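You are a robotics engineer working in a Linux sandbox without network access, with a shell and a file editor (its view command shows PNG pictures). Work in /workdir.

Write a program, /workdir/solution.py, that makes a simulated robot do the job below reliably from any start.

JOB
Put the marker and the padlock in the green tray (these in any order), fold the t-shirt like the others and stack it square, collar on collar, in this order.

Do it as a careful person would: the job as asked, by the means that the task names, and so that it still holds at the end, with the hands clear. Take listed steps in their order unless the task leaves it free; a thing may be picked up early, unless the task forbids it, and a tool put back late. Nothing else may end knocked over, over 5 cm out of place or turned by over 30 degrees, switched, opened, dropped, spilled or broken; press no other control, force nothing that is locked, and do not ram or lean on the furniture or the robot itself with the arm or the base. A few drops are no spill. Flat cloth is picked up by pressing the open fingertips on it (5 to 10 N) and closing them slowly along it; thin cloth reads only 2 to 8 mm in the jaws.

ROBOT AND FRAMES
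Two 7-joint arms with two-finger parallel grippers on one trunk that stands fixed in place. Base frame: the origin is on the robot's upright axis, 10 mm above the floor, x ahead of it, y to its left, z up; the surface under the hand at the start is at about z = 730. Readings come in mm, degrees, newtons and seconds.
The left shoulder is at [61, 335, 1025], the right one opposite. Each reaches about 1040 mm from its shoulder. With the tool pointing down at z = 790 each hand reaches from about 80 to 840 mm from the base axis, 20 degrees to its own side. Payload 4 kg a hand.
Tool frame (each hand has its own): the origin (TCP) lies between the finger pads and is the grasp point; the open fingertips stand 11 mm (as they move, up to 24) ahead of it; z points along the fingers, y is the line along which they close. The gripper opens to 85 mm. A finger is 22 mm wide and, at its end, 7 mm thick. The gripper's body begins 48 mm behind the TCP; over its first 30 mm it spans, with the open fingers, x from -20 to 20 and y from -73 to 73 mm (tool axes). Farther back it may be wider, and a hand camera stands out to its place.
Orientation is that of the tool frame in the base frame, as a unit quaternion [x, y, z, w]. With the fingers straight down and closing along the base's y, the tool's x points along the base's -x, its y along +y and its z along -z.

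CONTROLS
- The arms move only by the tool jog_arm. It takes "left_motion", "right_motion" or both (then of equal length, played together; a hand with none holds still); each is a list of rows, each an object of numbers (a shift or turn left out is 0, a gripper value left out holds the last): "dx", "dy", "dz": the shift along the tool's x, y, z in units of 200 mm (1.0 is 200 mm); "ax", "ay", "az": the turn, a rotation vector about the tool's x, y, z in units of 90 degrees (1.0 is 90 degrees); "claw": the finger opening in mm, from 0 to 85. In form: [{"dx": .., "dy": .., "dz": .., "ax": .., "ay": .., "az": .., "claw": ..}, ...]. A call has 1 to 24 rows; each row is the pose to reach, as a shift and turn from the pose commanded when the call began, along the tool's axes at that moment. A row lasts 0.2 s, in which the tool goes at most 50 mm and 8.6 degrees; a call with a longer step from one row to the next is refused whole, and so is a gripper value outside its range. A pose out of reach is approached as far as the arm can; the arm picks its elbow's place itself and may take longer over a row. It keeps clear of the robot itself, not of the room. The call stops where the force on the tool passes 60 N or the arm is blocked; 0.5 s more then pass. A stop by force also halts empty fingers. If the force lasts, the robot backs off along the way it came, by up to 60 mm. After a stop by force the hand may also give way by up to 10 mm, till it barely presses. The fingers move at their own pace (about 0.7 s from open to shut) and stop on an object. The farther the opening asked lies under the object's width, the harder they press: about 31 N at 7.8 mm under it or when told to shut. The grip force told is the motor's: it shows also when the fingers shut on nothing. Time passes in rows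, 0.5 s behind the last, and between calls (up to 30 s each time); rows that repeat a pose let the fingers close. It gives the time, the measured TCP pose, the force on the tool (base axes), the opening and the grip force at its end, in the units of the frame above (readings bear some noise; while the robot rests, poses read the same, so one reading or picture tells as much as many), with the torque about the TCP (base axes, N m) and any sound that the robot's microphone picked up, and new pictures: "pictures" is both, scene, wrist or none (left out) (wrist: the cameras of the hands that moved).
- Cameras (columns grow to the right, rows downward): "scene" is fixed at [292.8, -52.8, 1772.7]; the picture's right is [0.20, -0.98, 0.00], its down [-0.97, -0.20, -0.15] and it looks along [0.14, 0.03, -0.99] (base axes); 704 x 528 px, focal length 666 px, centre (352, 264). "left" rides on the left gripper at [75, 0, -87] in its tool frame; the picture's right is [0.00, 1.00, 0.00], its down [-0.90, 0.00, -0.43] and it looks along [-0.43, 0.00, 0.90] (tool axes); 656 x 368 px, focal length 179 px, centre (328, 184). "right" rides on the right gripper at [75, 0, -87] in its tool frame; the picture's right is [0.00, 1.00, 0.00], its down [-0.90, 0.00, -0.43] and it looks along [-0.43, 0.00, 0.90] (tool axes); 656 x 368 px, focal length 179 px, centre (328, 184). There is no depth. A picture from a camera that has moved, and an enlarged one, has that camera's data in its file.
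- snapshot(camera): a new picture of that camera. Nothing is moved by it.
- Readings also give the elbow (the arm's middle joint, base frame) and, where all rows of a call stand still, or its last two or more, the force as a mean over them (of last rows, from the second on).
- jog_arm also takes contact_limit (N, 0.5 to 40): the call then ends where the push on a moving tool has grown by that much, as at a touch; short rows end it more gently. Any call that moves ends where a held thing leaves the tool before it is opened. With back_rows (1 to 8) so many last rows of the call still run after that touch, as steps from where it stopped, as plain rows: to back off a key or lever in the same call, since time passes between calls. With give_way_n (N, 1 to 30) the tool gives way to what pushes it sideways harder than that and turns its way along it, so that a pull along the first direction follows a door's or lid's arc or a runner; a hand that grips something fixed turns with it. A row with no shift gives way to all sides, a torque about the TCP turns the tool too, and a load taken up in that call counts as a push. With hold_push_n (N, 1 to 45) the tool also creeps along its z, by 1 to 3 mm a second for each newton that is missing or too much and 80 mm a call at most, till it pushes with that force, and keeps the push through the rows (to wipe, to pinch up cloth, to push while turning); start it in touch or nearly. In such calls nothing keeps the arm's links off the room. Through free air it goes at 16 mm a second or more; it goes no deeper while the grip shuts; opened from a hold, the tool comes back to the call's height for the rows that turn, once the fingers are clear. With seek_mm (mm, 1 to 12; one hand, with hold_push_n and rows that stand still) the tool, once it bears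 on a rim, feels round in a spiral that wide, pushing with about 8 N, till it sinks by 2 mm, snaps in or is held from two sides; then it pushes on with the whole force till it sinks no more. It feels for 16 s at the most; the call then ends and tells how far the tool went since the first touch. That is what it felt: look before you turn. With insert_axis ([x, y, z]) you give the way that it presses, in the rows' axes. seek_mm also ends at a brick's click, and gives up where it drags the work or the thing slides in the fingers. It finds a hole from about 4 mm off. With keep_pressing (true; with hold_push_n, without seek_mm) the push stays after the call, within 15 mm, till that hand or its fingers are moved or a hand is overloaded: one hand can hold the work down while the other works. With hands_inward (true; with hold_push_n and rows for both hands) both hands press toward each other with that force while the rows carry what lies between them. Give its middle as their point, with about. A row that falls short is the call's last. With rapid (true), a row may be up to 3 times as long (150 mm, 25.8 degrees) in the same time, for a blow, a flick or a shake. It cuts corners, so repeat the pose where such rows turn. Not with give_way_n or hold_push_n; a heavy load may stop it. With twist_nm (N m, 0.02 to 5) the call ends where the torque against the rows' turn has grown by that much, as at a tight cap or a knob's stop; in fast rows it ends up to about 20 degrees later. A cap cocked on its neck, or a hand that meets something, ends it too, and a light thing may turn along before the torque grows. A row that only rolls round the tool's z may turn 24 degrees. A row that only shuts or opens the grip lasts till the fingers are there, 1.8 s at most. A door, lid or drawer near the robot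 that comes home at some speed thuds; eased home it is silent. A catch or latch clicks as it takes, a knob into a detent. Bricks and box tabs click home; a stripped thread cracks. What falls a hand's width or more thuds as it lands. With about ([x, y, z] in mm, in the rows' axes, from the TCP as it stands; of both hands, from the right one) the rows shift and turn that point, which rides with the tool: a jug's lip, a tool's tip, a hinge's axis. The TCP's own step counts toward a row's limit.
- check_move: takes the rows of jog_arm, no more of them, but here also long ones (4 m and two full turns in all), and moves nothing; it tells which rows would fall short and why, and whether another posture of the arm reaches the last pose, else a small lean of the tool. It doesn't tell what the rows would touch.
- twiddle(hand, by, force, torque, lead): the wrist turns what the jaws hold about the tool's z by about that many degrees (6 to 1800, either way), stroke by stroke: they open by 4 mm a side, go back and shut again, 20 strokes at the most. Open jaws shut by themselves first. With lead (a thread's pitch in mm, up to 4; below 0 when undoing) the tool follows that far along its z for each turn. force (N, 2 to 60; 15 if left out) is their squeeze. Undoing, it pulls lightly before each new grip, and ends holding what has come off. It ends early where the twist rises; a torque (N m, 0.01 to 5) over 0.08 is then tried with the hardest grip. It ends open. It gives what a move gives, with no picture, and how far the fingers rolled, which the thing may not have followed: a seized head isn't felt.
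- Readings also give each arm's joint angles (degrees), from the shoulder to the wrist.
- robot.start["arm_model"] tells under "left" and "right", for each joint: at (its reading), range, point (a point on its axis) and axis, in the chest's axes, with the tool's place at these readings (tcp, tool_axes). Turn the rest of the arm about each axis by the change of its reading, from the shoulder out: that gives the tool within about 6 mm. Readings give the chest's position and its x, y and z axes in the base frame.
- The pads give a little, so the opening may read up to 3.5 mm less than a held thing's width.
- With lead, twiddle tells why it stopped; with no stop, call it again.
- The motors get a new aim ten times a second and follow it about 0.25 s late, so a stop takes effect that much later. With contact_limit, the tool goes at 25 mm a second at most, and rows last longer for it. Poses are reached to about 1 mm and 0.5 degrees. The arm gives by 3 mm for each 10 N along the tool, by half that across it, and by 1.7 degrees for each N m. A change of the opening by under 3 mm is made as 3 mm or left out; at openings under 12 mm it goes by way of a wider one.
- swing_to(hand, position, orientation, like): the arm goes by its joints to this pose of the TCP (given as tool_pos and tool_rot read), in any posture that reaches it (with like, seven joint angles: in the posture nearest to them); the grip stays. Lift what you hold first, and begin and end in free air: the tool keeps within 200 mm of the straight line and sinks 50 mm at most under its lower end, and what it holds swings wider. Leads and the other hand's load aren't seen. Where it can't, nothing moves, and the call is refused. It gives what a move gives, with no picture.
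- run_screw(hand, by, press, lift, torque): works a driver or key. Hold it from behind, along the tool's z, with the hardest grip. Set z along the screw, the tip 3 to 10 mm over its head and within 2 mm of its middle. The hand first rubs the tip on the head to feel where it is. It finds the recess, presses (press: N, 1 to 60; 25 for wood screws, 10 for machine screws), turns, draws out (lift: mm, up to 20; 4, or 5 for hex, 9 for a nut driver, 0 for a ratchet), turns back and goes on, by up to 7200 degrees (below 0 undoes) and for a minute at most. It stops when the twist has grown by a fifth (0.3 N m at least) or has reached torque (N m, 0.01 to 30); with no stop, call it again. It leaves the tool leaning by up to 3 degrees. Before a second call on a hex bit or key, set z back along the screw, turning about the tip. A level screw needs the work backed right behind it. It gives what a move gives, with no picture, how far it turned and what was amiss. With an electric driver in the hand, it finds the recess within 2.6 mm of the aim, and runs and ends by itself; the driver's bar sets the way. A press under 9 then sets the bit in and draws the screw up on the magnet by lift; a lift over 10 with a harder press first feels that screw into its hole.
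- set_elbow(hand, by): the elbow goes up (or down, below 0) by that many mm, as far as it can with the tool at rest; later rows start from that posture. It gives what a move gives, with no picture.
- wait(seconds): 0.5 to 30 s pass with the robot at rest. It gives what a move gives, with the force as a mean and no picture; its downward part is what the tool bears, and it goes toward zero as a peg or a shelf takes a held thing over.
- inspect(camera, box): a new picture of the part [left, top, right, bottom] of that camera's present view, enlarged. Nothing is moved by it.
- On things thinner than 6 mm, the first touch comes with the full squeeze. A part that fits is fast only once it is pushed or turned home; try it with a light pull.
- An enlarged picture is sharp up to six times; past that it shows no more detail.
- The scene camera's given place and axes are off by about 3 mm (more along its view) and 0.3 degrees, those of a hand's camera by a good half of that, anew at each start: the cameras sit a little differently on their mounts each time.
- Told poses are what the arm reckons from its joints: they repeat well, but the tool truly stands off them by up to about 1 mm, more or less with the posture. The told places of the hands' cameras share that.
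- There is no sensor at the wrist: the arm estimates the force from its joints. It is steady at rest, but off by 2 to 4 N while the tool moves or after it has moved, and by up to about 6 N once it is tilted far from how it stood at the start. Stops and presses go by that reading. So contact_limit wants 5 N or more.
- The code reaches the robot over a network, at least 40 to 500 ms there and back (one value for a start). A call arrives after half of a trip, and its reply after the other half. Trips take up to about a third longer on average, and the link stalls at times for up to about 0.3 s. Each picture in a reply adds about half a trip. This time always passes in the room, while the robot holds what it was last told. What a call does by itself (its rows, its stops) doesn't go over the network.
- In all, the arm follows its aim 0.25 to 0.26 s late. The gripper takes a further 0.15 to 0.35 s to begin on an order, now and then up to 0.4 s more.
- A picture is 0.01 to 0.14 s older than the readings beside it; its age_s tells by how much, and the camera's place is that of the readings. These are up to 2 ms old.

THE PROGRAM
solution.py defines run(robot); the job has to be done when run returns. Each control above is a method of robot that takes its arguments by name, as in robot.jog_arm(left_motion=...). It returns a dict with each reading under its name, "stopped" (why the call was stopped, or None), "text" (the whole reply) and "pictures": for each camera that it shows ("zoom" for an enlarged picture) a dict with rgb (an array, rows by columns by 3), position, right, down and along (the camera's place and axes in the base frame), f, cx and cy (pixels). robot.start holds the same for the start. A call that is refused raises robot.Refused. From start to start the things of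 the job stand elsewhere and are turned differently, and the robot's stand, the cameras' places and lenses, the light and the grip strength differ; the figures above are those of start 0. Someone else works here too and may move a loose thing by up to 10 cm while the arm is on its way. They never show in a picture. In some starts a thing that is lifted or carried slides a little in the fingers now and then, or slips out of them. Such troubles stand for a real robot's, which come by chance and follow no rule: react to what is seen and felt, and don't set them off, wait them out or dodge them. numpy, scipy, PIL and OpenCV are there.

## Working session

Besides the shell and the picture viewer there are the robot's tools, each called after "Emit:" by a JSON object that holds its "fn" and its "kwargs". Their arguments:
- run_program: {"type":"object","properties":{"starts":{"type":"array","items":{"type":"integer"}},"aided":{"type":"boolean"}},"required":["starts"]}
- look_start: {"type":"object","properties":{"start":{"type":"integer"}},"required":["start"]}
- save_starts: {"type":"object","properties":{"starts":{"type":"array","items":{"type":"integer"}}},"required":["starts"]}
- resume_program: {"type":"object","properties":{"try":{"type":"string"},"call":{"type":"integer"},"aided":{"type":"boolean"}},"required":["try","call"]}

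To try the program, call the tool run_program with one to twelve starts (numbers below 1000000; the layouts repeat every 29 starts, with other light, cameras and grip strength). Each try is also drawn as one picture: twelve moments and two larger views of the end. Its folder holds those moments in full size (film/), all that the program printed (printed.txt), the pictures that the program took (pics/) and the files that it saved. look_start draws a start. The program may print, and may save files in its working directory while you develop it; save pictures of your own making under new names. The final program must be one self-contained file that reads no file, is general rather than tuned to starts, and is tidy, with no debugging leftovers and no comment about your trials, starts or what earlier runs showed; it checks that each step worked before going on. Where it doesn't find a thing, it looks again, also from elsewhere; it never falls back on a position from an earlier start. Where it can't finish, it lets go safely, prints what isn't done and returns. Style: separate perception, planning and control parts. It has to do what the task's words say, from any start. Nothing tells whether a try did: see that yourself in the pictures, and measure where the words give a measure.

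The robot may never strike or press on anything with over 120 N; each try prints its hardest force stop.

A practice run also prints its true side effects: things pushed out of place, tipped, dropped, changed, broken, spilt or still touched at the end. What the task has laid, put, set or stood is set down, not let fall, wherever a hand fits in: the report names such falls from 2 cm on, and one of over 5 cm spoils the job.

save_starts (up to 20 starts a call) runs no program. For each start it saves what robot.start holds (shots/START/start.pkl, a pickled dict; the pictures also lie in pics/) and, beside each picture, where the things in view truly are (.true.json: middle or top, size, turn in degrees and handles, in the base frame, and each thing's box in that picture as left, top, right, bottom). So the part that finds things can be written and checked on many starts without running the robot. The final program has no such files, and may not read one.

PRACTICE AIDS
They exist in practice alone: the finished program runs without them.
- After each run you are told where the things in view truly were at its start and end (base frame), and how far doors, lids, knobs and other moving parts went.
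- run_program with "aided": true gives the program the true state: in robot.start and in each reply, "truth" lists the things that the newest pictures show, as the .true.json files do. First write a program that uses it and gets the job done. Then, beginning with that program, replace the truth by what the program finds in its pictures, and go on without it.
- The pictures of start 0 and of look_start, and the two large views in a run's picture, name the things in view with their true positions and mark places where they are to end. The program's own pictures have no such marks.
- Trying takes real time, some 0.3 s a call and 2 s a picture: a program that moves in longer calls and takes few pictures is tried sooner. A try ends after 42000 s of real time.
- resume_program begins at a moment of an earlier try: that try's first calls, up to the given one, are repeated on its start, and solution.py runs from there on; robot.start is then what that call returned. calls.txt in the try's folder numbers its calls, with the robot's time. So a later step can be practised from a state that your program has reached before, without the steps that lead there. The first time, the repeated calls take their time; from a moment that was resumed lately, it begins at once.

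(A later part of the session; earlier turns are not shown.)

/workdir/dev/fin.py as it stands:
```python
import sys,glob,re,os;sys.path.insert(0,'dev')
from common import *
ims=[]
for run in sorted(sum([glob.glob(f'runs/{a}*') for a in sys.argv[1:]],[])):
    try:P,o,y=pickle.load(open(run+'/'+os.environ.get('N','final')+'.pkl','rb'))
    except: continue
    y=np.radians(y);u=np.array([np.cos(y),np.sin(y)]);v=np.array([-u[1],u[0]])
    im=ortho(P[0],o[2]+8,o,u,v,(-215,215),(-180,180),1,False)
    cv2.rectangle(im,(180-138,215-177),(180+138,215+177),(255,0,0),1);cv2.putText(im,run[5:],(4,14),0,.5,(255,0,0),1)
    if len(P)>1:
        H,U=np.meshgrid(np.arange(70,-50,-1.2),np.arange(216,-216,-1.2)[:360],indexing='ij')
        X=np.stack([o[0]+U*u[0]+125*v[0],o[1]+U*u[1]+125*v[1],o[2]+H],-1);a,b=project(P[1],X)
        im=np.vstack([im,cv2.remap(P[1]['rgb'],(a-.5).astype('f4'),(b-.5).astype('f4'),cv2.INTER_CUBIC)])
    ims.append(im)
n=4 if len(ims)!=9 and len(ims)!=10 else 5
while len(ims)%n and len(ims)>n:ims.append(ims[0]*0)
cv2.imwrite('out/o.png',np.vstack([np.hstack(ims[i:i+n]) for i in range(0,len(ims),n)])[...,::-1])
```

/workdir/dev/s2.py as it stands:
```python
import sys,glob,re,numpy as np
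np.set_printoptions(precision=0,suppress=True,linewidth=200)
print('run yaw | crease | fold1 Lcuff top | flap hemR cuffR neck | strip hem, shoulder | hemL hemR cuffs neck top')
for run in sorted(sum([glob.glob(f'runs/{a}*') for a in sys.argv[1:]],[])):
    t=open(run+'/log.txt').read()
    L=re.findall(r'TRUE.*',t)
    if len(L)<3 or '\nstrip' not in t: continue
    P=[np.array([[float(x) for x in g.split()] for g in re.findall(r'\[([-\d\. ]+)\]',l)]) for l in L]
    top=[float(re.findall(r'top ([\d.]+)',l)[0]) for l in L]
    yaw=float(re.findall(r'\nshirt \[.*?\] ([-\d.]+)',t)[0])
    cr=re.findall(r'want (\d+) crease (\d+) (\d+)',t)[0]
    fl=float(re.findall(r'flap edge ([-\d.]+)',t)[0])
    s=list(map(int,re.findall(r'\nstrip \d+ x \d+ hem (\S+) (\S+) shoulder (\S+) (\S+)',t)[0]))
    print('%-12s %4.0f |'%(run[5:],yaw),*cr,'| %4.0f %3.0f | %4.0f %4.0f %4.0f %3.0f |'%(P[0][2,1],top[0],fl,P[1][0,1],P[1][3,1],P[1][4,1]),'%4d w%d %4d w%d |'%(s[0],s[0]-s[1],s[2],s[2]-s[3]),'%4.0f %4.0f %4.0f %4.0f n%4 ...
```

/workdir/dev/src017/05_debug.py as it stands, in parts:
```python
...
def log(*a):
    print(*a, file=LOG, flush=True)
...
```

Emit:
{"fn": "run_program", "kwargs": {"starts": [0,2,24,18,12,11,15,17,19,26,27,28], "aided": true}}

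```text
start 0: the program ran to its end; ended at 225 s after 106 calls; force stops 0; side effects: none; picture: runs/021_start0/film.png
truly, at the start (base frame, mm): marker middle [413.0, 58.0, 740.0], turned -25.0 degrees; finds top [553.0, 100.0, 734.0], turned -91.0 degrees; padlock middle [413.0, 250.0, 738.0], turned -57.0 degrees; blue t-shirt middle [683.0, -291.0, 733.0], its own corners (two of the hem, then the upper outer ends) [[313.0, -536.0, 732.0], [319.0, -39.0, 732.0], [870.0, 68.0, 732.0], [861.0, -656.0, 732.0]], the middle of its top edge [997.0, -295.0, 732.0], 100% lying open; green tray middle [553.0, 100.0, 745.0], turned -91.0 degrees
truly, at the end (base frame, mm): marker middle [528.0, 88.0, 744.0], turned -90.0 degrees; finds top [553.0, 100.0, 734.0], turned -91.0 degrees; padlock middle [568.0, 141.0, 742.0], turned -180.0 degrees; blue t-shirt middle [465.0, -748.0, 784.0], its own corners (two of the hem, then the upper outer ends) [[634.0, -687.0, 771.0], [608.0, -800.0, 775.0], [534.0, -698.0, 788.0], [537.0, -769.0, 781.0]], the middle of its top edge [640.0, -741.0, 771.0], 26% lying open; folded blue t-shirt middle [477.0, -742.0, 760.0], turned -89.0 degrees; folded blue t-shirt middle [491.0, -752.0, 740.0], turned -91.0 degrees; green tray middle [553.0, 100.0, 745.0], turned -91.0 degrees
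pinch [3.9, 3.9] [14. 14.]
want 135 crease 139 136
pinch [3.7, 2.8] [17. 18.]
flap edge 38.3
strip 694 x 261 hem -10 -278 shoulder -9 -261
pinch [6.4, 7.1] [13. 12.]
stacked [ 3. -0.  8.] -0.1 357 273
over [ 3. 74.] [  9. 131.] ends 13 8

start 2: the program ran to its end; ended at 234 s after 118 calls; force stops 0; side effects: none; picture: runs/021_start2/film.png
truly, at the start (base frame, mm): marker middle [364.0, -14.0, 743.0], turned 15.0 degrees; finds top [543.0, 91.0, 738.0], turned -84.0 degrees; padlock middle [404.0, 234.0, 742.0], turned 116.0 degrees; blue t-shirt middle [717.0, -283.0, 736.0], its own corners (two of the hem, then the upper outer ends) [[377.0, -568.0, 736.0], [326.0, -73.0, 736.0], [861.0, 96.0, 735.0], [935.0, -625.0, 735.0]], the middle of its top edge [1028.0, -251.0, 735.0], 100% lying open; green tray middle [543.0, 91.0, 749.0], turned -84.0 degrees
truly, at the end (base frame, mm): marker middle [573.0, 77.0, 747.0], turned -88.0 degrees; finds top [543.0, 91.0, 738.0], turned -84.0 degrees; padlock middle [524.0, 131.0, 746.0], turned 5.0 degrees; blue t-shirt middle [555.0, -756.0, 789.0], its own corners (two of the hem, then the upper outer ends) [[665.0, -728.0, 778.0], [704.0, -768.0, 781.0], [643.0, -755.0, 809.0], [627.0, -755.0, 779.0]], the middle of its top edge [732.0, -766.0, 775.0], 26% lying open; folded blue t-shirt middle [566.0, -749.0, 763.0], turned -85.0 degrees; folded blue t-shirt middle [583.0, -758.0, 743.0], turned -88.0 degrees; green tray middle [543.0, 91.0, 749.0], turned -84.0 degrees
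Trying again: what was held slipped out of the fingers.
pinch [3.8, 3.5] [14. 15.]
want 136 crease 131 136
pinch [3.5, 2.9] [16. 21.]
flap edge 32.6
strip 695 x 266 hem -15 -283 shoulder -5 -271
pinch [7.7, 6.1] [12. 11.]
stacked [ 3. -4.  8.] -2.6 357 275
over [ 4. 90.] [ 22. 121.] ends 3 7

start 24: the program ran to its end; ended at 257 s after 131 calls; force stops 0; side effects: none; picture: runs/021_start24/film.png
truly, at the start (base frame, mm): marker middle [443.0, 327.0, 740.0], turned -138.0 degrees; finds top [562.0, 257.0, 734.0], turned -95.0 degrees; padlock middle [343.0, 341.0, 738.0], turned -38.0 degrees; blue t-shirt middle [661.0, -143.0, 733.0], its own corners (two of the hem, then the upper outer ends) [[273.0, -358.0, 732.0], [318.0, 138.0, 732.0], [875.0, 201.0, 732.0], [810.0, -520.0, 732.0]], the middle of its top edge [973.0, -172.0, 732.0], 100% lying open; green tray middle [562.0, 257.0, 745.0], turned -95.0 degrees
truly, at the end (base frame, mm): marker middle [538.0, 275.0, 744.0], turned -95.0 degrees; finds top [562.0, 257.0, 734.0], turned -95.0 degrees; padlock middle [576.0, 218.0, 742.0], turned -6.0 degrees; blue t-shirt middle [397.0, -544.0, 787.0], its own corners (two of the hem, then the upper outer ends) [[515.0, -539.0, 771.0], [456.0, -601.0, 774.0], [491.0, -606.0, 777.0], [531.0, -561.0, 771.0]], the middle of its top edge [609.0, -554.0, 771.0], 30% lying open; folded blue t-shirt middle [420.0, -563.0, 760.0], turned -95.0 degrees; folded blue t-shirt middle [437.0, -563.0, 740.0], turned -98.0 degrees; green tray middle [562.0, 257.0, 745.0], turned -95.0 degrees
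Trying again: what was held slipped out of the fingers.
Trying again: the jaws read 0.0 mm, which is not the marker.
pinch [3.5, 4.5] [15. 21.]
want 137 crease 147 130
pinch [2.6, 3.2] [17. 17.]
flap edge 35.8
strip 687 x 274 hem 4 -269 shoulder -5 -282
pinch [4.8, 4.5] [15. 10.]
pinch [10.9, 7.7] [14.  8.]
stacked [-3.  8.  8.] 4.8 391 279
over [ 32. 123.] [  1. 114.] ends 53 12

start 18: the program ran to its end; ended at 216 s after 105 calls; force stops 0; side effects: none; picture: runs/021_start18/film.png
truly, at the start (base frame, mm): marker middle [376.0, 141.0, 745.0], turned -8.0 degrees; finds top [575.0, 166.0, 739.0], turned -95.0 degrees; padlock middle [433.0, 232.0, 743.0], turned 7.0 degrees; blue t-shirt middle [673.0, -235.0, 737.0], its own corners (two of the hem, then the upper outer ends) [[285.0, -448.0, 737.0], [331.0, 47.0, 737.0], [888.0, 109.0, 737.0], [821.0, -612.0, 736.0]], the middle of its top edge [985.0, -264.0, 737.0], 100% lying open; green tray middle [575.0, 166.0, 750.0], turned -95.0 degrees
truly, at the end (base frame, mm): blue t-shirt middle [415.0, -668.0, 790.0], its own corners (two of the hem, then the upper outer ends) [[528.0, -640.0, 789.0], [557.0, -718.0, 789.0], [508.0, -651.0, 801.0], [494.0, -706.0, 788.0]], the middle of its top edge [591.0, -669.0, 776.0], 28% lying open; folded blue t-shirt middle [435.0, -669.0, 764.0], turned -92.0 degrees; folded blue t-shirt middle [450.0, -667.0, 744.0], turned -93.0 degrees; green tray middle [574.0, 166.0, 750.0], turned -95.0 degrees
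pinch [3.6, 4.4] [13. 20.]
want 136 crease 138 137
pinch [3.6, 2.8] [16. 24.]
flap edge 40.0
strip 698 x 262 hem -20 -280 shoulder -2 -269
pinch [6.4, 7.2] [11. 11.]
stacked [-5.  0.  8.] 0.4 360 274
over [ 9. 98.] [  9. 116.] ends 20 2

start 12: the program ran to its end; ended at 220 s after 105 calls; force stops 0; side effects: none; picture: runs/021_start12/film.png
truly, at the start (base frame, mm): marker middle [387.0, 86.0, 741.0], turned -10.0 degrees; finds top [530.0, 196.0, 736.0], turned -86.0 degrees; padlock middle [394.0, 204.0, 740.0], turned 47.0 degrees; blue t-shirt middle [692.0, -183.0, 734.0], its own corners (two of the hem, then the upper outer ends) [[342.0, -457.0, 734.0], [308.0, 40.0, 734.0], [849.0, 190.0, 733.0], [898.0, -532.0, 733.0]], the middle of its top edge [1004.0, -162.0, 734.0], 100% lying open; green tray middle [530.0, 196.0, 747.0], turned -86.0 degrees
truly, at the end (base frame, mm): blue t-shirt middle [512.0, -631.0, 787.0], its own corners (two of the hem, then the upper outer ends) [[636.0, -612.0, 773.0], [676.0, -644.0, 777.0], [579.0, -577.0, 808.0], [593.0, -630.0, 786.0]], the middle of its top edge [684.0, -613.0, 773.0], 26% lying open; folded blue t-shirt middle [519.0, -625.0, 761.0], turned -84.0 degrees; folded blue t-shirt middle [534.0, -625.0, 741.0], turned -86.0 degrees; green tray middle [530.0, 196.0, 747.0], turned -86.0 degrees
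pinch [4.0, 3.6] [10. 15.]
want 136 crease 139 136
pinch [4.0, 3.6] [11. 20.]
flap edge 46.1
strip 691 x 263 hem -4 -267 shoulder 5 -258
pinch [6.8, 7.2] [8. 9.]
stacked [ 7. -2.  8.] -0.4 362 271
over [  2. 116.] [ 13. 141.] ends 3 9

start 11: the program ran to its end; ended at 216 s after 105 calls; force stops 0; side effects: none; picture: runs/021_start11/film.png
truly, at the start (base frame, mm): marker middle [388.0, 97.0, 741.0], turned 15.0 degrees; finds top [527.0, 163.0, 735.0], turned -90.0 degrees; padlock middle [376.0, 218.0, 739.0], turned -2.0 degrees; blue t-shirt middle [661.0, -228.0, 733.0], its own corners (two of the hem, then the upper outer ends) [[293.0, -475.0, 733.0], [295.0, 22.0, 733.0], [845.0, 134.0, 733.0], [842.0, -590.0, 732.0]], the middle of its top edge [974.0, -229.0, 733.0], 100% lying open; green tray middle [527.0, 163.0, 746.0], turned -90.0 degrees
truly, at the end (base frame, mm): blue t-shirt middle [447.0, -674.0, 784.0], its own corners (two of the hem, then the upper outer ends) [[603.0, -617.0, 772.0], [616.0, -704.0, 775.0], [520.0, -647.0, 793.0], [531.0, -681.0, 787.0]], the middle of its top edge [616.0, -676.0, 773.0], 26% lying open; folded blue t-shirt middle [462.0, -675.0, 761.0], turned -87.0 degrees; folded blue t-shirt middle [476.0, -672.0, 740.0], turned -89.0 degrees; green tray middle [527.0, 163.0, 746.0], turned -90.0 degrees
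pinch [4.3, 4.7] [15. 17.]
want 136 crease 138 137
pinch [3.5, 3.1] [17. 25.]
flap edge 43.7
strip 697 x 263 hem -30 -295 shoulder -2 -264
pinch [11.7, 8.2] [13. 13.]
stacked [-4.  3.  8.] 1.4 355 277
over [15. 44.] [  6. 131.] ends 12 -5

start 15: the program ran to its end; ended at 230 s after 105 calls; force stops 0; side effects: none; picture: runs/021_start15/film.png
truly, at the start (base frame, mm): marker middle [319.0, 109.0, 741.0], turned 14.0 degrees; finds top [495.0, 196.0, 736.0], turned -90.0 degrees; padlock middle [355.0, 235.0, 740.0], turned -97.0 degrees; blue t-shirt middle [631.0, -194.0, 734.0], its own corners (two of the hem, then the upper outer ends) [[264.0, -443.0, 734.0], [263.0, 54.0, 734.0], [812.0, 169.0, 733.0], [814.0, -555.0, 733.0]], the middle of its top edge [944.0, -193.0, 734.0], 100% lying open; green tray middle [495.0, 196.0, 747.0], turned -90.0 degrees
truly, at the end (base frame, mm): marker middle [464.0, 185.0, 745.0], turned -90.0 degrees; finds top [495.0, 196.0, 736.0], turned -90.0 degrees; padlock middle [510.0, 240.0, 744.0], turned 179.0 degrees; blue t-shirt middle [421.0, -630.0, 786.0], its own corners (two of the hem, then the upper outer ends) [[562.0, -603.0, 777.0], [582.0, -701.0, 776.0], [484.0, -569.0, 788.0], [499.0, -633.0, 786.0]], the middle of its top edge [596.0, -638.0, 773.0], 26% lying open; folded blue t-shirt middle [432.0, -629.0, 761.0], turned -90.0 degrees; folded blue t-shirt middle [448.0, -634.0, 741.0], turned -92.0 degrees; green tray middle [495.0, 196.0, 747.0], turned -90.0 degrees
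pinch [5.2, 4.0] [11. 10.]
want 135 crease 139 130
pinch [3.6, 3.2] [12. 12.]
flap edge 48.0
strip 692 x 263 hem 4 -267 shoulder -5 -258
pinch [8.0, 7.2] [9. 7.]
stacked [ 4. -0.  8.] -0.3 360 268
over [ 3. 76.] [  7. 134.] ends 7 8

start 17: the program ran to its end; ended at 225 s after 109 calls; force stops 0; side effects: none; picture: runs/021_start17/film.png
truly, at the start (base frame, mm): marker middle [328.0, 239.0, 758.0], turned 13.0 degrees; finds top [493.0, 263.0, 753.0], turned -91.0 degrees; padlock middle [359.0, 375.0, 757.0], turned -24.0 degrees; blue t-shirt middle [625.0, -128.0, 751.0], its own corners (two of the hem, then the upper outer ends) [[255.0, -374.0, 751.0], [260.0, 124.0, 751.0], [810.0, 232.0, 750.0], [803.0, -492.0, 750.0]], the middle of its top edge [938.0, -131.0, 750.0], 100% lying open; green tray middle [493.0, 263.0, 764.0], turned -91.0 degrees
truly, at the end (base frame, mm): marker middle [518.0, 247.0, 762.0], turned -95.0 degrees; finds top [490.0, 263.0, 753.0], turned -90.0 degrees; padlock middle [472.0, 304.0, 761.0], turned 0.0 degrees; blue t-shirt middle [407.0, -558.0, 807.0], its own corners (two of the hem, then the upper outer ends) [[540.0, -482.0, 791.0], [483.0, -641.0, 792.0], [490.0, -580.0, 812.0], [569.0, -496.0, 789.0]], the middle of its top edge [605.0, -583.0, 793.0], 28% lying open; folded blue t-shirt middle [413.0, -572.0, 778.0], turned -90.0 degrees; folded blue t-shirt middle [431.0, -567.0, 758.0], turned -92.0 degrees; green tray middle [490.0, 263.0, 764.0], turned -90.0 degrees
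Trying again: what was held slipped out of the fingers.
pinch [3.6, 4.0] [11. 14.]
want 137 crease 136 132
pinch [2.3, 2.7] [14. 12.]
flap edge 36.5
strip 686 x 266 hem 3 -273 shoulder -6 -266
pinch [5.7, 4.0] [13.  8.]
pinch [5.7, 5.7] [13.  8.]
stacked [ 6. -2.  8.] -1.1 380 279
over [  9. 142.] [ 9. 40.] ends 22 10

start 19: the program ran to its end; ended at 212 s after 105 calls; force stops 0; side effects: none; picture: runs/021_start19/film.png
truly, at the start (base frame, mm): marker middle [318.0, 107.0, 746.0], turned 1.0 degrees; finds top [492.0, 190.0, 740.0], turned -86.0 degrees; padlock middle [294.0, 210.0, 744.0], turned 17.0 degrees; blue t-shirt middle [654.0, -190.0, 738.0], its own corners (two of the hem, then the upper outer ends) [[304.0, -463.0, 738.0], [270.0, 33.0, 738.0], [811.0, 184.0, 738.0], [860.0, -538.0, 737.0]], the middle of its top edge [966.0, -168.0, 738.0], 100% lying open; green tray middle [492.0, 190.0, 751.0], turned -86.0 degrees
truly, at the end (base frame, mm): marker middle [470.0, 175.0, 750.0], turned -86.0 degrees; finds top [492.0, 190.0, 740.0], turned -86.0 degrees; padlock middle [506.0, 234.0, 748.0], turned 4.0 degrees; blue t-shirt middle [471.0, -653.0, 789.0], its own corners (two of the hem, then the upper outer ends) [[616.0, -611.0, 777.0], [631.0, -680.0, 781.0], [543.0, -600.0, 803.0], [552.0, -679.0, 785.0]], the middle of its top edge [645.0, -635.0, 777.0], 26% lying open; folded blue t-shirt middle [481.0, -647.0, 766.0], turned -84.0 degrees; folded blue t-shirt middle [496.0, -645.0, 745.0], turned -86.0 degrees; green tray middle [492.0, 190.0, 751.0], turned -86.0 degrees
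pinch [4.2, 3.4] [14. 17.]
want 136 crease 140 134
pinch [4.2, 3.4] [15. 20.]
flap edge 43.0
strip 698 x 261 hem -11 -278 shoulder -7 -261
pinch [8.4, 7.2] [13. 16.]
stacked [ 3. -2.  8.] -0.8 363 272
over [ 2. 87.] [  8. 133.] ends 9 7

start 26: the program ran to its end; ended at 245 s after 105 calls; force stops 0; side effects: none; picture: runs/021_start26/film.png
truly, at the start (base frame, mm): marker middle [343.0, 108.0, 744.0], turned -16.0 degrees; finds top [506.0, 173.0, 738.0], turned -86.0 degrees; padlock middle [285.0, 249.0, 742.0], turned 79.0 degrees; blue t-shirt middle [667.0, -207.0, 737.0], its own corners (two of the hem, then the upper outer ends) [[318.0, -480.0, 736.0], [284.0, 17.0, 736.0], [825.0, 167.0, 736.0], [874.0, -555.0, 736.0]], the middle of its top edge [980.0, -185.0, 736.0], 100% lying open; green tray middle [506.0, 173.0, 749.0], turned -86.0 degrees
truly, at the end (base frame, mm): blue t-shirt middle [480.0, -675.0, 788.0], its own corners (two of the hem, then the upper outer ends) [[620.0, -648.0, 777.0], [638.0, -734.0, 784.0], [553.0, -635.0, 806.0], [563.0, -681.0, 783.0]], the middle of its top edge [653.0, -660.0, 775.0], 27% lying open; folded blue t-shirt middle [490.0, -672.0, 764.0], turned -86.0 degrees; folded blue t-shirt middle [507.0, -676.0, 743.0], turned -87.0 degrees; green tray middle [506.0, 173.0, 749.0], turned -86.0 degrees
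pinch [4.3, 3.6] [ 9. 13.]
want 136 crease 139 135
pinch [4.1, 3.2] [10. 15.]
flap edge 42.8
strip 689 x 264 hem -9 -274 shoulder 3 -260
pinch [7.1, 6.9] [8. 9.]
stacked [ 3. -0.  8.] 0.4 359 271
over [ 6. 71.] [  9. 128.] ends 7 8

start 27: the program ran to its end; ended at 202 s after 96 calls; force stops 0; side effects: none; picture: runs/021_start27/film.png
truly, at the start (base frame, mm): marker middle [333.0, 241.0, 754.0], turned -25.0 degrees; finds top [502.0, 266.0, 749.0], turned -93.0 degrees; padlock middle [332.0, 390.0, 753.0], turned 74.0 degrees; blue t-shirt middle [614.0, -132.0, 747.0], its own corners (two of the hem, then the upper outer ends) [[233.0, -359.0, 746.0], [262.0, 138.0, 746.0], [817.0, 219.0, 746.0], [775.0, -504.0, 746.0]], the middle of its top edge [926.0, -150.0, 746.0], 100% lying open; green tray middle [502.0, 266.0, 760.0], turned -93.0 degrees
truly, at the end (base frame, mm): marker middle [480.0, 252.0, 759.0], turned -94.0 degrees; finds top [502.0, 266.0, 749.0], turned -93.0 degrees; padlock middle [519.0, 308.0, 757.0], turned -4.0 degrees; blue t-shirt middle [375.0, -555.0, 798.0], its own corners (two of the hem, then the upper outer ends) [[533.0, -524.0, 789.0], [539.0, -648.0, 792.0], [454.0, -513.0, 812.0], [452.0, -548.0, 793.0]], the middle of its top edge [547.0, -574.0, 786.0], 27% lying open; folded blue t-shirt middle [387.0, -553.0, 774.0], turned -92.0 degrees; folded blue t-shirt middle [405.0, -549.0, 754.0], turned -95.0 degrees; green tray middle [502.0, 266.0, 760.0], turned -93.0 degrees
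pinch [4.9, 3.4] [13. 12.]
want 137 crease 141 131
pinch [3.4, 2.7] [14. 14.]
flap edge 48.2
strip 700 x 268 hem 2 -274 shoulder -8 -266
pinch [7.6, 6.8] [10. 12.]
stacked [-0. -3.  8.] -2.0 360 279
over [   3. -123.] [ 11. 106.] ends 21 3

start 28: the program ran to its end; ended at 237 s after 105 calls; force stops 0; side effects: none; picture: runs/021_start28/film.png
truly, at the start (base frame, mm): marker middle [400.0, 103.0, 757.0], turned -12.0 degrees; finds top [564.0, 202.0, 752.0], turned -93.0 degrees; padlock middle [444.0, 210.0, 756.0], turned -18.0 degrees; blue t-shirt middle [680.0, -194.0, 750.0], its own corners (two of the hem, then the upper outer ends) [[300.0, -424.0, 750.0], [325.0, 73.0, 750.0], [880.0, 158.0, 749.0], [843.0, -565.0, 749.0]], the middle of its top edge [992.0, -210.0, 750.0], 100% lying open; green tray middle [564.0, 202.0, 763.0], turned -93.0 degrees
truly, at the end (base frame, mm): marker middle [544.0, 192.0, 761.0], turned -93.0 degrees; finds top [565.0, 202.0, 752.0], turned -93.0 degrees; padlock middle [585.0, 242.0, 760.0], turned -3.0 degrees; blue t-shirt middle [444.0, -648.0, 801.0], its own corners (two of the hem, then the upper outer ends) [[570.0, -615.0, 795.0], [596.0, -690.0, 796.0], [517.0, -605.0, 814.0], [530.0, -645.0, 802.0]], the middle of its top edge [621.0, -649.0, 789.0], 27% lying open; folded blue t-shirt middle [453.0, -650.0, 777.0], turned -91.0 degrees; folded blue t-shirt middle [469.0, -652.0, 757.0], turned -92.0 degrees; green tray middle [565.0, 202.0, 763.0], turned -93.0 degrees
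pinch [4.0, 4.0] [12. 10.]
want 136 crease 137 131
pinch [3.5, 3.2] [13. 17.]
flap edge 48.2
strip 689 x 268 hem 3 -270 shoulder -2 -264
pinch [7.2, 6.8] [10. 10.]
stacked [6. 2. 8.] 1.5 361 270
over [ 6. 80.] [  7. 132.] ends 8 12
```

```bash
cd /workdir; python dev/s2.py 021; python dev/fin.py 021; grep -c "! short" runs/021*/log.txt | tr '\n' ' '
```

```text
run yaw | crease | fold1 Lcuff top | flap hemR cuffR neck | strip hem, shoulder | hemL hemR cuffs neck top
021_start0     -0 | 135 139 136 |  -37  38 |   38  -77 -196  72 |  -10 w268   -9 w252 |   27  -61   35 -108 n  -1  22 | hang [302. -10.  64.] end [163.   4.]
021_start11    -0 | 136 138 137 |  -58  36 |   44  -72 -185  78 |  -30 w265   -2 w262 |    4  -70   48 -100 n  -2  22 | hang [309.  14.  58.] end [152.  -7.]
021_start12     4 | 136 139 136 |  -57  38 |   46  -72 -176  72 |   -4 w263    5 w263 |   11  -63   51  -91 n -12  18 | hang [311.  28.  56.] end [167.  -4.]
021_start15     0 | 135 139 130 |  -29  42 |   48  -69 -178  72 |    4 w271   -5 w253 |   23  -64   55  -95 n -10  24 | hang [287.  -3.  60.] end [165.  -9.]
021_start17    -1 | 137 136 132 |  -77  38 |   36  -80 -178  74 |    3 w276   -6 w260 |   44  -51   19  -75 n -24  26 | hang [287.   1.  15.] end [194. -14.]
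021_start18    -5 | 136 138 137 |  -62  30 |   40  -77 -191  73 |  -20 w260   -2 w267 |    5  -50   46 -102 n  -4  18 | hang [256.  23.  57.] end [159.   5.]
021_start19     4 | 136 140 134 |  -60  34 |   43  -74 -191  64 |  -11 w267   -7 w254 |    7  -55   46 -105 n   1  20 | hang [295.   7.  62.] end [164.  -1.]
021_start2      6 | 136 131 136 |  -74  38 |   33  -76 -183  72 |  -15 w268   -5 w266 |   23  -61   63  -89 n  -9  24 | hang [284.  -9.  70.] end [161. -24.]
021_start24    -6 | 137 147 130 |  -30  40 |   36  -91 -190  70 |    4 w273   -5 w277 |   17  -57   53  -77 n  -8  26 | hang [305.  36.  36.] end [187.  29.]
021_start26     4 | 136 139 135 |  -57  32 |   43  -70 -185  66 |   -9 w265    3 w263 |    9  -76   43  -98 n  -8  18 | hang [308.  22.  60.] end [163.  -1.]
021_start27    -3 | 137 141 131 |  -47  42 |   48  -67 -181  74 |    2 w276   -8 w258 |   26  -61   60  -92 n  -8  20 | hang [285.  -4.  64.] end [158. -12.]
021_start28    -3 | 136 137 131 |  -76  30 |   48  -67 -181  69 |    3 w273   -2 w262 |   22  -63   59  -92 n  -4  18 | hang [291.   1.  61.] end [167.   5.]
runs/021_start0/log.txt:1 runs/021_start11/log.txt:0 runs/021_start12/log.txt:0 runs/021_start15/log.txt:0 runs/021_start17/log.txt:0 runs/021_start18/log.txt:0 runs/021_start19/log.txt:0 runs/021_start2/log.txt:1 runs/021_start24/log.txt:0 runs/021_start26/log.txt:0 runs/021_start27/log.txt:0 runs/021_start28/log.txt:0 
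```

View /workdir/out/o.png

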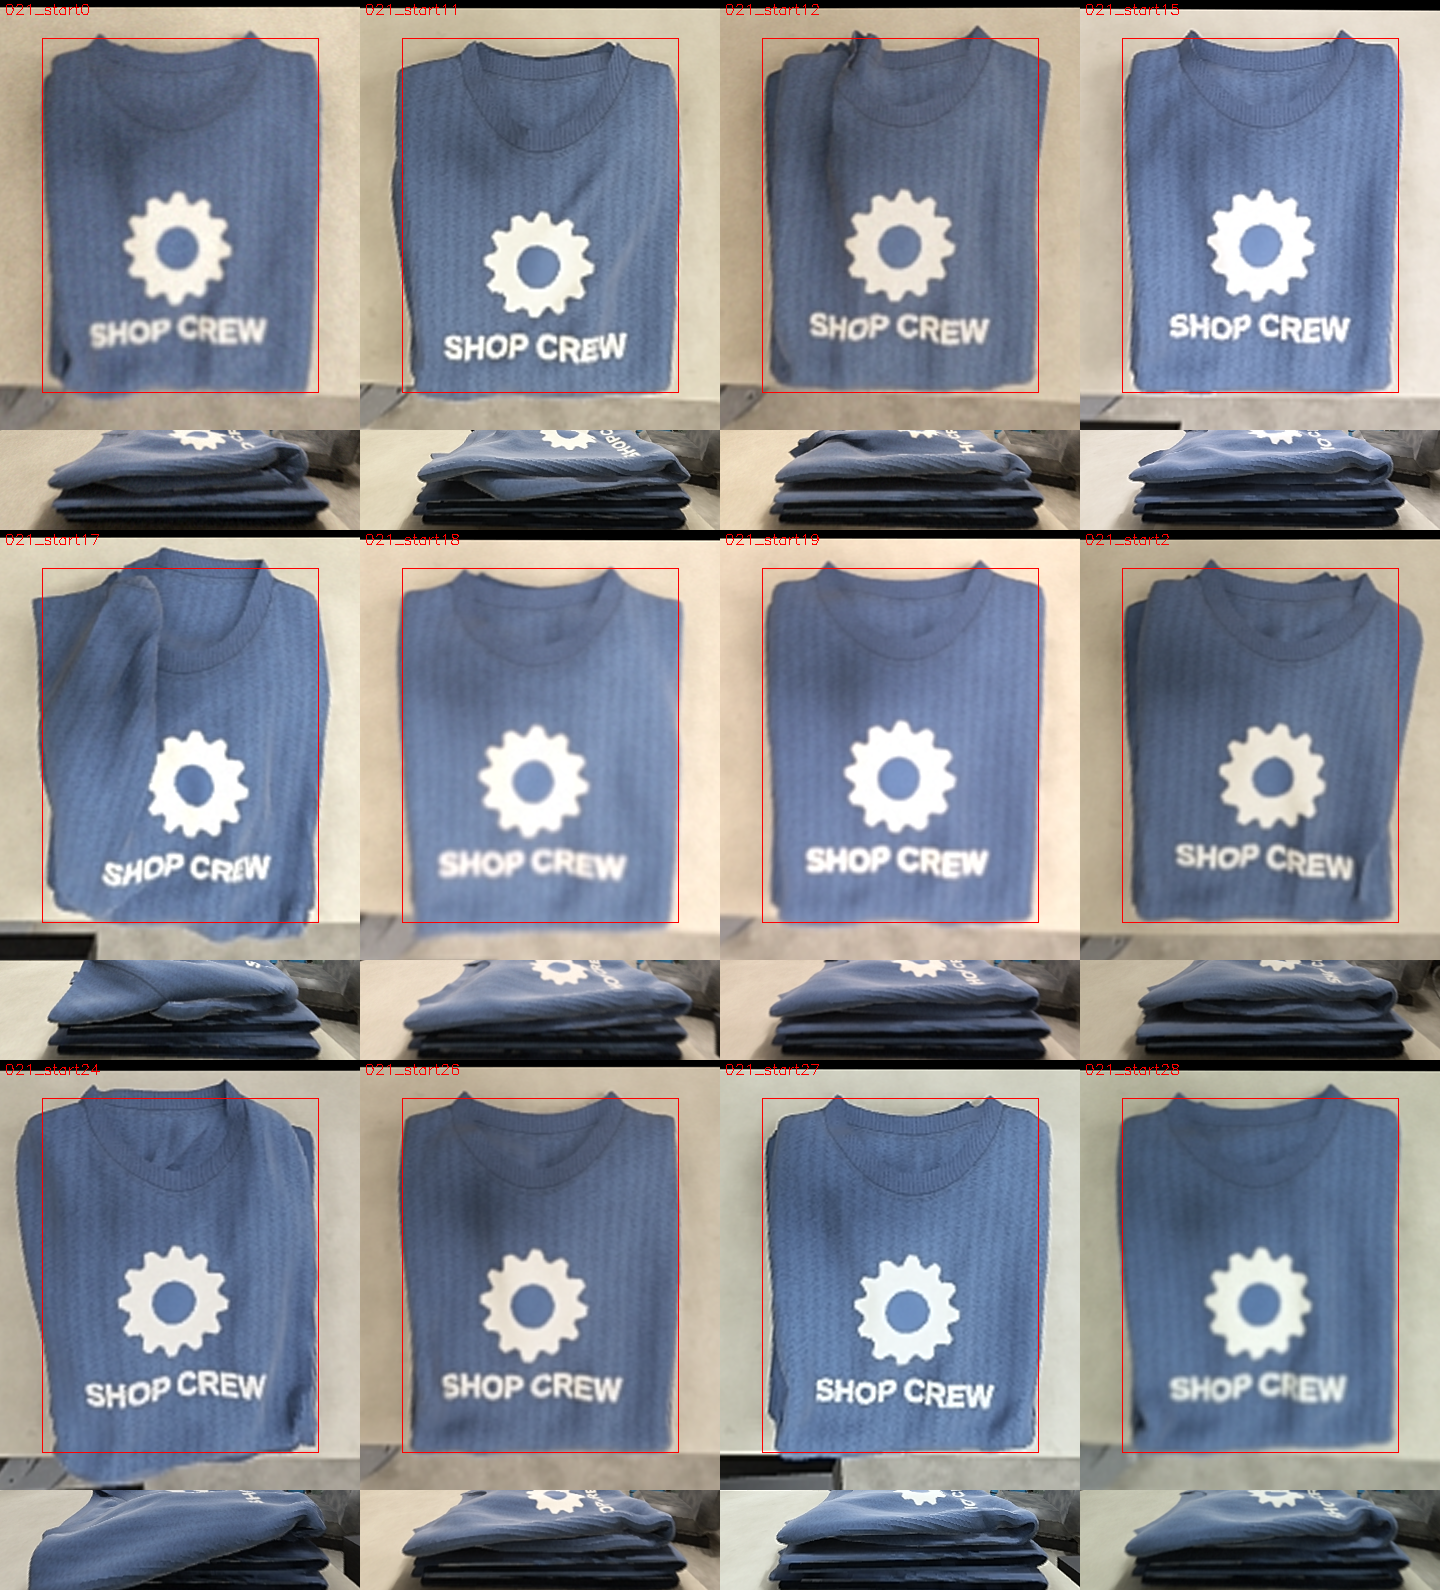

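```bash
cd /workdir; cat > dev/w.sh <<'E'
#!/bin/bash
for s in "$@"; do echo == $s; awk '/^shirt /{f=1} f' /workdir/runs/$s/log.txt | grep " pinch<\|move<pinch\|move<stack\|move<turn\|move<fold\|lay_down" | sed 's/ wall [0-9]*//; s/\. / /g; s/\.\]/]/g; s/  */ /g; s/<[a-z_<>]* / /; s/ q\[[^]]*\]//g' | cut -c1-170 ; done
E
chmod +x dev/w.sh; dev/w.sh 021_start17 021_start24 | grep -v "w2[56]\.";  dev/w.sh 021_start2 | tail -7; dev/w.sh 021_start11 | tail -7; dev/w.sh 021_start18 | tail -7;
```

```text
== 021_start17
54 move 11 t=111.6 l[288 94 758] F[-1 -0 0] w39.9 r[781 211 764] F[-1 0 0] w40.3
55 pinch 13 t=115.4 l[289 75 751] F[-1 1 7] w4.4 r[801 202 756] F[-3 1 6] w4.0
56 pinch 1 t=117.0 l[289 76 762] F[ 0 -0 -0] w3.6 r[799 201 765] F[-1 0 -1] w4.0
57 move 9 t=120.3 l[287 15 819] F[-0 -1 -0] w3.6 r[796 22 934] F[0 1 1] w4.0
58 move 9 t=122.7 l[287 -47 766] F[ 0 -1 -0] w3.6 r[ 794 -158 767] F[-0 2 2] w3.6
63 move 9 t=132.0 l[285 1 760] F[-1 -0 -0] w40.3 r[894 -12 764] F[ 0 0 -0] w39.9
64 pinch 13 t=135.2 l[286 -17 753] F[0 2 8] w6.7 r[908 -25 757] F[-1 2 7] w2.7
65 pinch 1 t=136.6 l[285 -17 765] F[ 0 -1 0] w2.3 r[907 -28 762] F[ 0 1 -0] w2.7
66 move 14 t=140.8 l[ 289 110 1029] F[ 0 -2 -1] w2.3 r[ 909 66 1029] F[-1 2 -1] w2.7
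68 move 14 t=145.3 l[ 266 -233 763] F[ 0 -1 -1] w2.3 r[ 882 -277 769] F[-2 0 1] w2.7
79 move 14 t=162.4 l[596 -52 768] F[-1 -1 2] w64.5 r[ 585 -199 762] F[-1 1 1] w64.5
80 pinch 16 t=167.0 l[627 -64 758] F[-2 -0 12] w5.7 r[ 618 -200 751] F[ 1 1 10] w7.1
81 pinch 1 t=168.6 l[626 -62 763] F[-0 -0 -0] w5.7 r[ 616 -200 759] F[-0 1 1] w4.0
83 move 4 t=172.1 r[ 588 -199 762] F[0 1 2] w69.9
84 pinch 17 t=176.1 r[ 623 -200 751] F[-3 2 12] w6.1
85 pinch 1 t=177.0 r[ 621 -201 758] F[-1 1 -0] w5.7
86 move 16 t=181.3 l[ 630 -65 1148] F[-0 1 -0] w5.7 r[ 622 -199 1140] F[-1 1 0] w5.7
89 move 18 t=186.1 l[ 649 -506 1148] F[-3 0 0] w5.2 r[ 640 -639 1128] F[-1 2 -1] w5.7
92 move 20 t=191.3 l[ 268 -499 807] F[ 1 -2 2] w5.2 r[ 267 -635 802] F[0 1 0] w5.7
== 021_start24
66 move 11 t=125.3 l[352 114 736] F[ 2 -0 1] w40.0 r[849 185 748] F[-0 1 2] w40.3
67 pinch 13 t=129.0 l[352 95 733] F[0 2 7] w3.8 r[866 173 741] F[-4 2 6] w4.5
68 pinch 1 t=130.5 l[351 96 745] F[1 1 0] w3.5 r[866 174 751] F[-3 -1 -1] w4.5
69 move 9 t=133.1 l[344 30 801] F[-1 3 2] w3.5 r[849 -5 915] F[-0 -1 -1] w4.5
70 move 9 t=135.6 l[338 -37 744] F[ 3 -1 2] w3.5 r[ 829 -184 749] F[-1 2 -1] w4.5
75 move 9 t=144.4 l[342 25 737] F[ 1 -2 2] w40.0 r[944 -48 745] F[-0 1 -1] w40.3
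76 pinch 13 t=147.5 l[342 8 734] F[1 2 8] w2.6 r[957 -63 741] F[-2 3 6] w3.2
77 pinch 1 t=149.1 l[341 7 746] F[-0 -2 -1] w2.6 r[955 -65 747] F[ 0 1 -1] w3.2
78 move 14 t=152.5 l[ 345 110 1008] F[-1 0 1] w2.6 r[ 961 52 1007] F[ 1 -1 -1] w3.2
80 move 14 t=157.0 l[ 313 -235 742] F[1 1 1] w2.6 r[ 927 -294 750] F[ 1 -1 1] w3.2
94 move 15 t=182.3 l[647 -62 745] F[1 0 2] w64.0 r[ 629 -216 742] F[-2 0 -2] w64.3
95 pinch 16 t=187.2 l[677 -74 740] F[-2 -0 14] w5.1 r[ 662 -218 734] F[-3 1 12] w5.1
96 pinch 1 t=188.7 l[676 -71 745] F[-0 -1 1] w4.8 r[ 659 -219 739] F[-2 1 -1] w4.5
99 move 4 t=194.8 l[650 -62 744] F[-0 0 0] w70.4 r[ 631 -216 741] F[-3 2 -2] w70.4
100 pinch 17 t=200.6 l[686 -74 740] F[ 2 -3 12] w10.9 r[ 667 -219 734] F[-2 1 12] w7.7
101 pinch 1 t=201.5 l[682 -73 743] F[ 2 -2 1] w10.9 r[ 664 -220 737] F[-1 1 -2] w7.7
102 move 16 t=205.4 l[ 687 -74 1138] F[ 1 -1 -1] w10.2 r[ 668 -218 1131] F[-2 0 -2] w7.0
105 move 18 t=209.9 l[ 669 -485 1133] F[-1 0 -1] w10.2 r[ 645 -626 1116] F[ 0 3 -1] w7.0
108 move 20 t=215.2 l[ 287 -446 798] F[ 4 -1 4] w9.9 r[ 273 -592 790] F[ 0 1 -1] w7.0
86 move 15 t=171.5 l[ 675 -108 748] F[-1 -1 1] w64.0 r[ 668 -258 742] F[-1 3 0] w64.3
87 pinch 16 t=176.4 l[ 708 -119 741] F[-1 -1 11] w7.7 r[ 701 -258 738] F[ 0 1 12] w6.4
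88 pinch 1 t=177.1 l[ 705 -117 743] F[-0 -2 2] w7.7 r[ 698 -259 743] F[-1 2 -1] w6.1
89 move 16 t=181.0 l[ 711 -118 1148] F[-0 -4 0] w7.7 r[ 700 -259 1141] F[-2 0 -1] w6.1
92 move 18 t=185.4 l[ 756 -438 1145] F[ 1 -6 -3] w7.0 r[ 760 -573 1124] F[0 3 1] w6.1
95 move 20 t=190.2 l[ 398 -470 798] F[ 1 -2 2] w7.0 r[ 408 -605 794] F[ 1 0 -1] w6.1
96 move 8 t=192.9 l[ 357 -474 887] F[ 0 -3 1] w25.9 r[ 368 -610 884] F[ 2 0 -1] w25.9
73 move 14 t=152.6 l[616 -69 745] F[ 0 1 -1] w64.0 r[ 616 -212 742] F[-1 -0 -0] w64.4
74 pinch 16 t=156.6 l[648 -79 739] F[-2 1 13] w11.7 r[ 650 -212 736] F[-1 2 12] w8.2
75 pinch 1 t=158.7 l[646 -77 742] F[-1 0 -0] w11.7 r[ 646 -213 741] F[-1 0 1] w8.2
76 move 16 t=162.6 l[ 651 -79 1140] F[ 0 -0 -1] w11.3 r[ 647 -213 1134] F[-1 1 0] w8.2
79 move 18 t=167.1 l[ 693 -459 1138] F[ 0 1 -1] w10.5 r[ 687 -591 1119] F[-1 1 1] w7.4
82 move 20 t=172.0 l[ 302 -474 793] F[ 2 -0 2] w10.5 r[ 310 -608 789] F[-1 0 3] w7.4
83 move 8 t=174.9 l[ 262 -475 881] F[-0 -1 -1] w26.5 r[ 269 -609 879] F[-2 2 2] w26.5
73 move 14 t=150.4 l[647 -70 751] F[ 1 -2 0] w64.4 r[ 634 -216 746] F[-1 -1 2] w64.4
74 pinch 16 t=154.8 l[681 -82 742] F[ 1 -1 12] w9.6 r[ 667 -216 740] F[-3 -1 12] w7.2
75 pinch 1 t=155.6 l[676 -81 745] F[ 1 -1 2] w6.4 r[ 664 -217 746] F[-2 -2 1] w7.2
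76 move 16 t=159.6 l[ 679 -84 1149] F[-0 0 -1] w6.4 r[ 669 -217 1142] F[-2 -1 1] w7.2
79 move 18 t=164.1 l[ 675 -472 1145] F[-0 -1 -2] w6.4 r[ 661 -601 1128] F[-2 -0 -0] w6.8
82 move 20 t=169.7 l[ 288 -451 801] F[ 0 -2 0] w6.4 r[ 284 -588 794] F[-1 -2 1] w6.8
83 move 8 t=172.1 l[ 247 -450 890] F[ 0 0 -1] w26.4 r[ 244 -588 884] F[-2 -2 -1] w26.0
```

```bash
cd /workdir; cat > dev/hang.py <<'E'
import cv2,numpy as np,sys,glob
rows=[]
for r in sys.argv[1:]:
    fs=sorted(glob.glob(f'runs/{r}/pics/*.png'));L=[i for i,f in enumerate(fs) if 'left' in f]
    rows.append(np.hstack([cv2.imread(fs[k])[:270,138:518] for k in (L[-3]+1,L[-3],L[-2],L[-2]+1)]))
cv2.imwrite('out/m.png',np.vstack(rows))
E
python dev/hang.py 021_start17 021_start24 021_start2 021_start19
```

```text
(no output)
```

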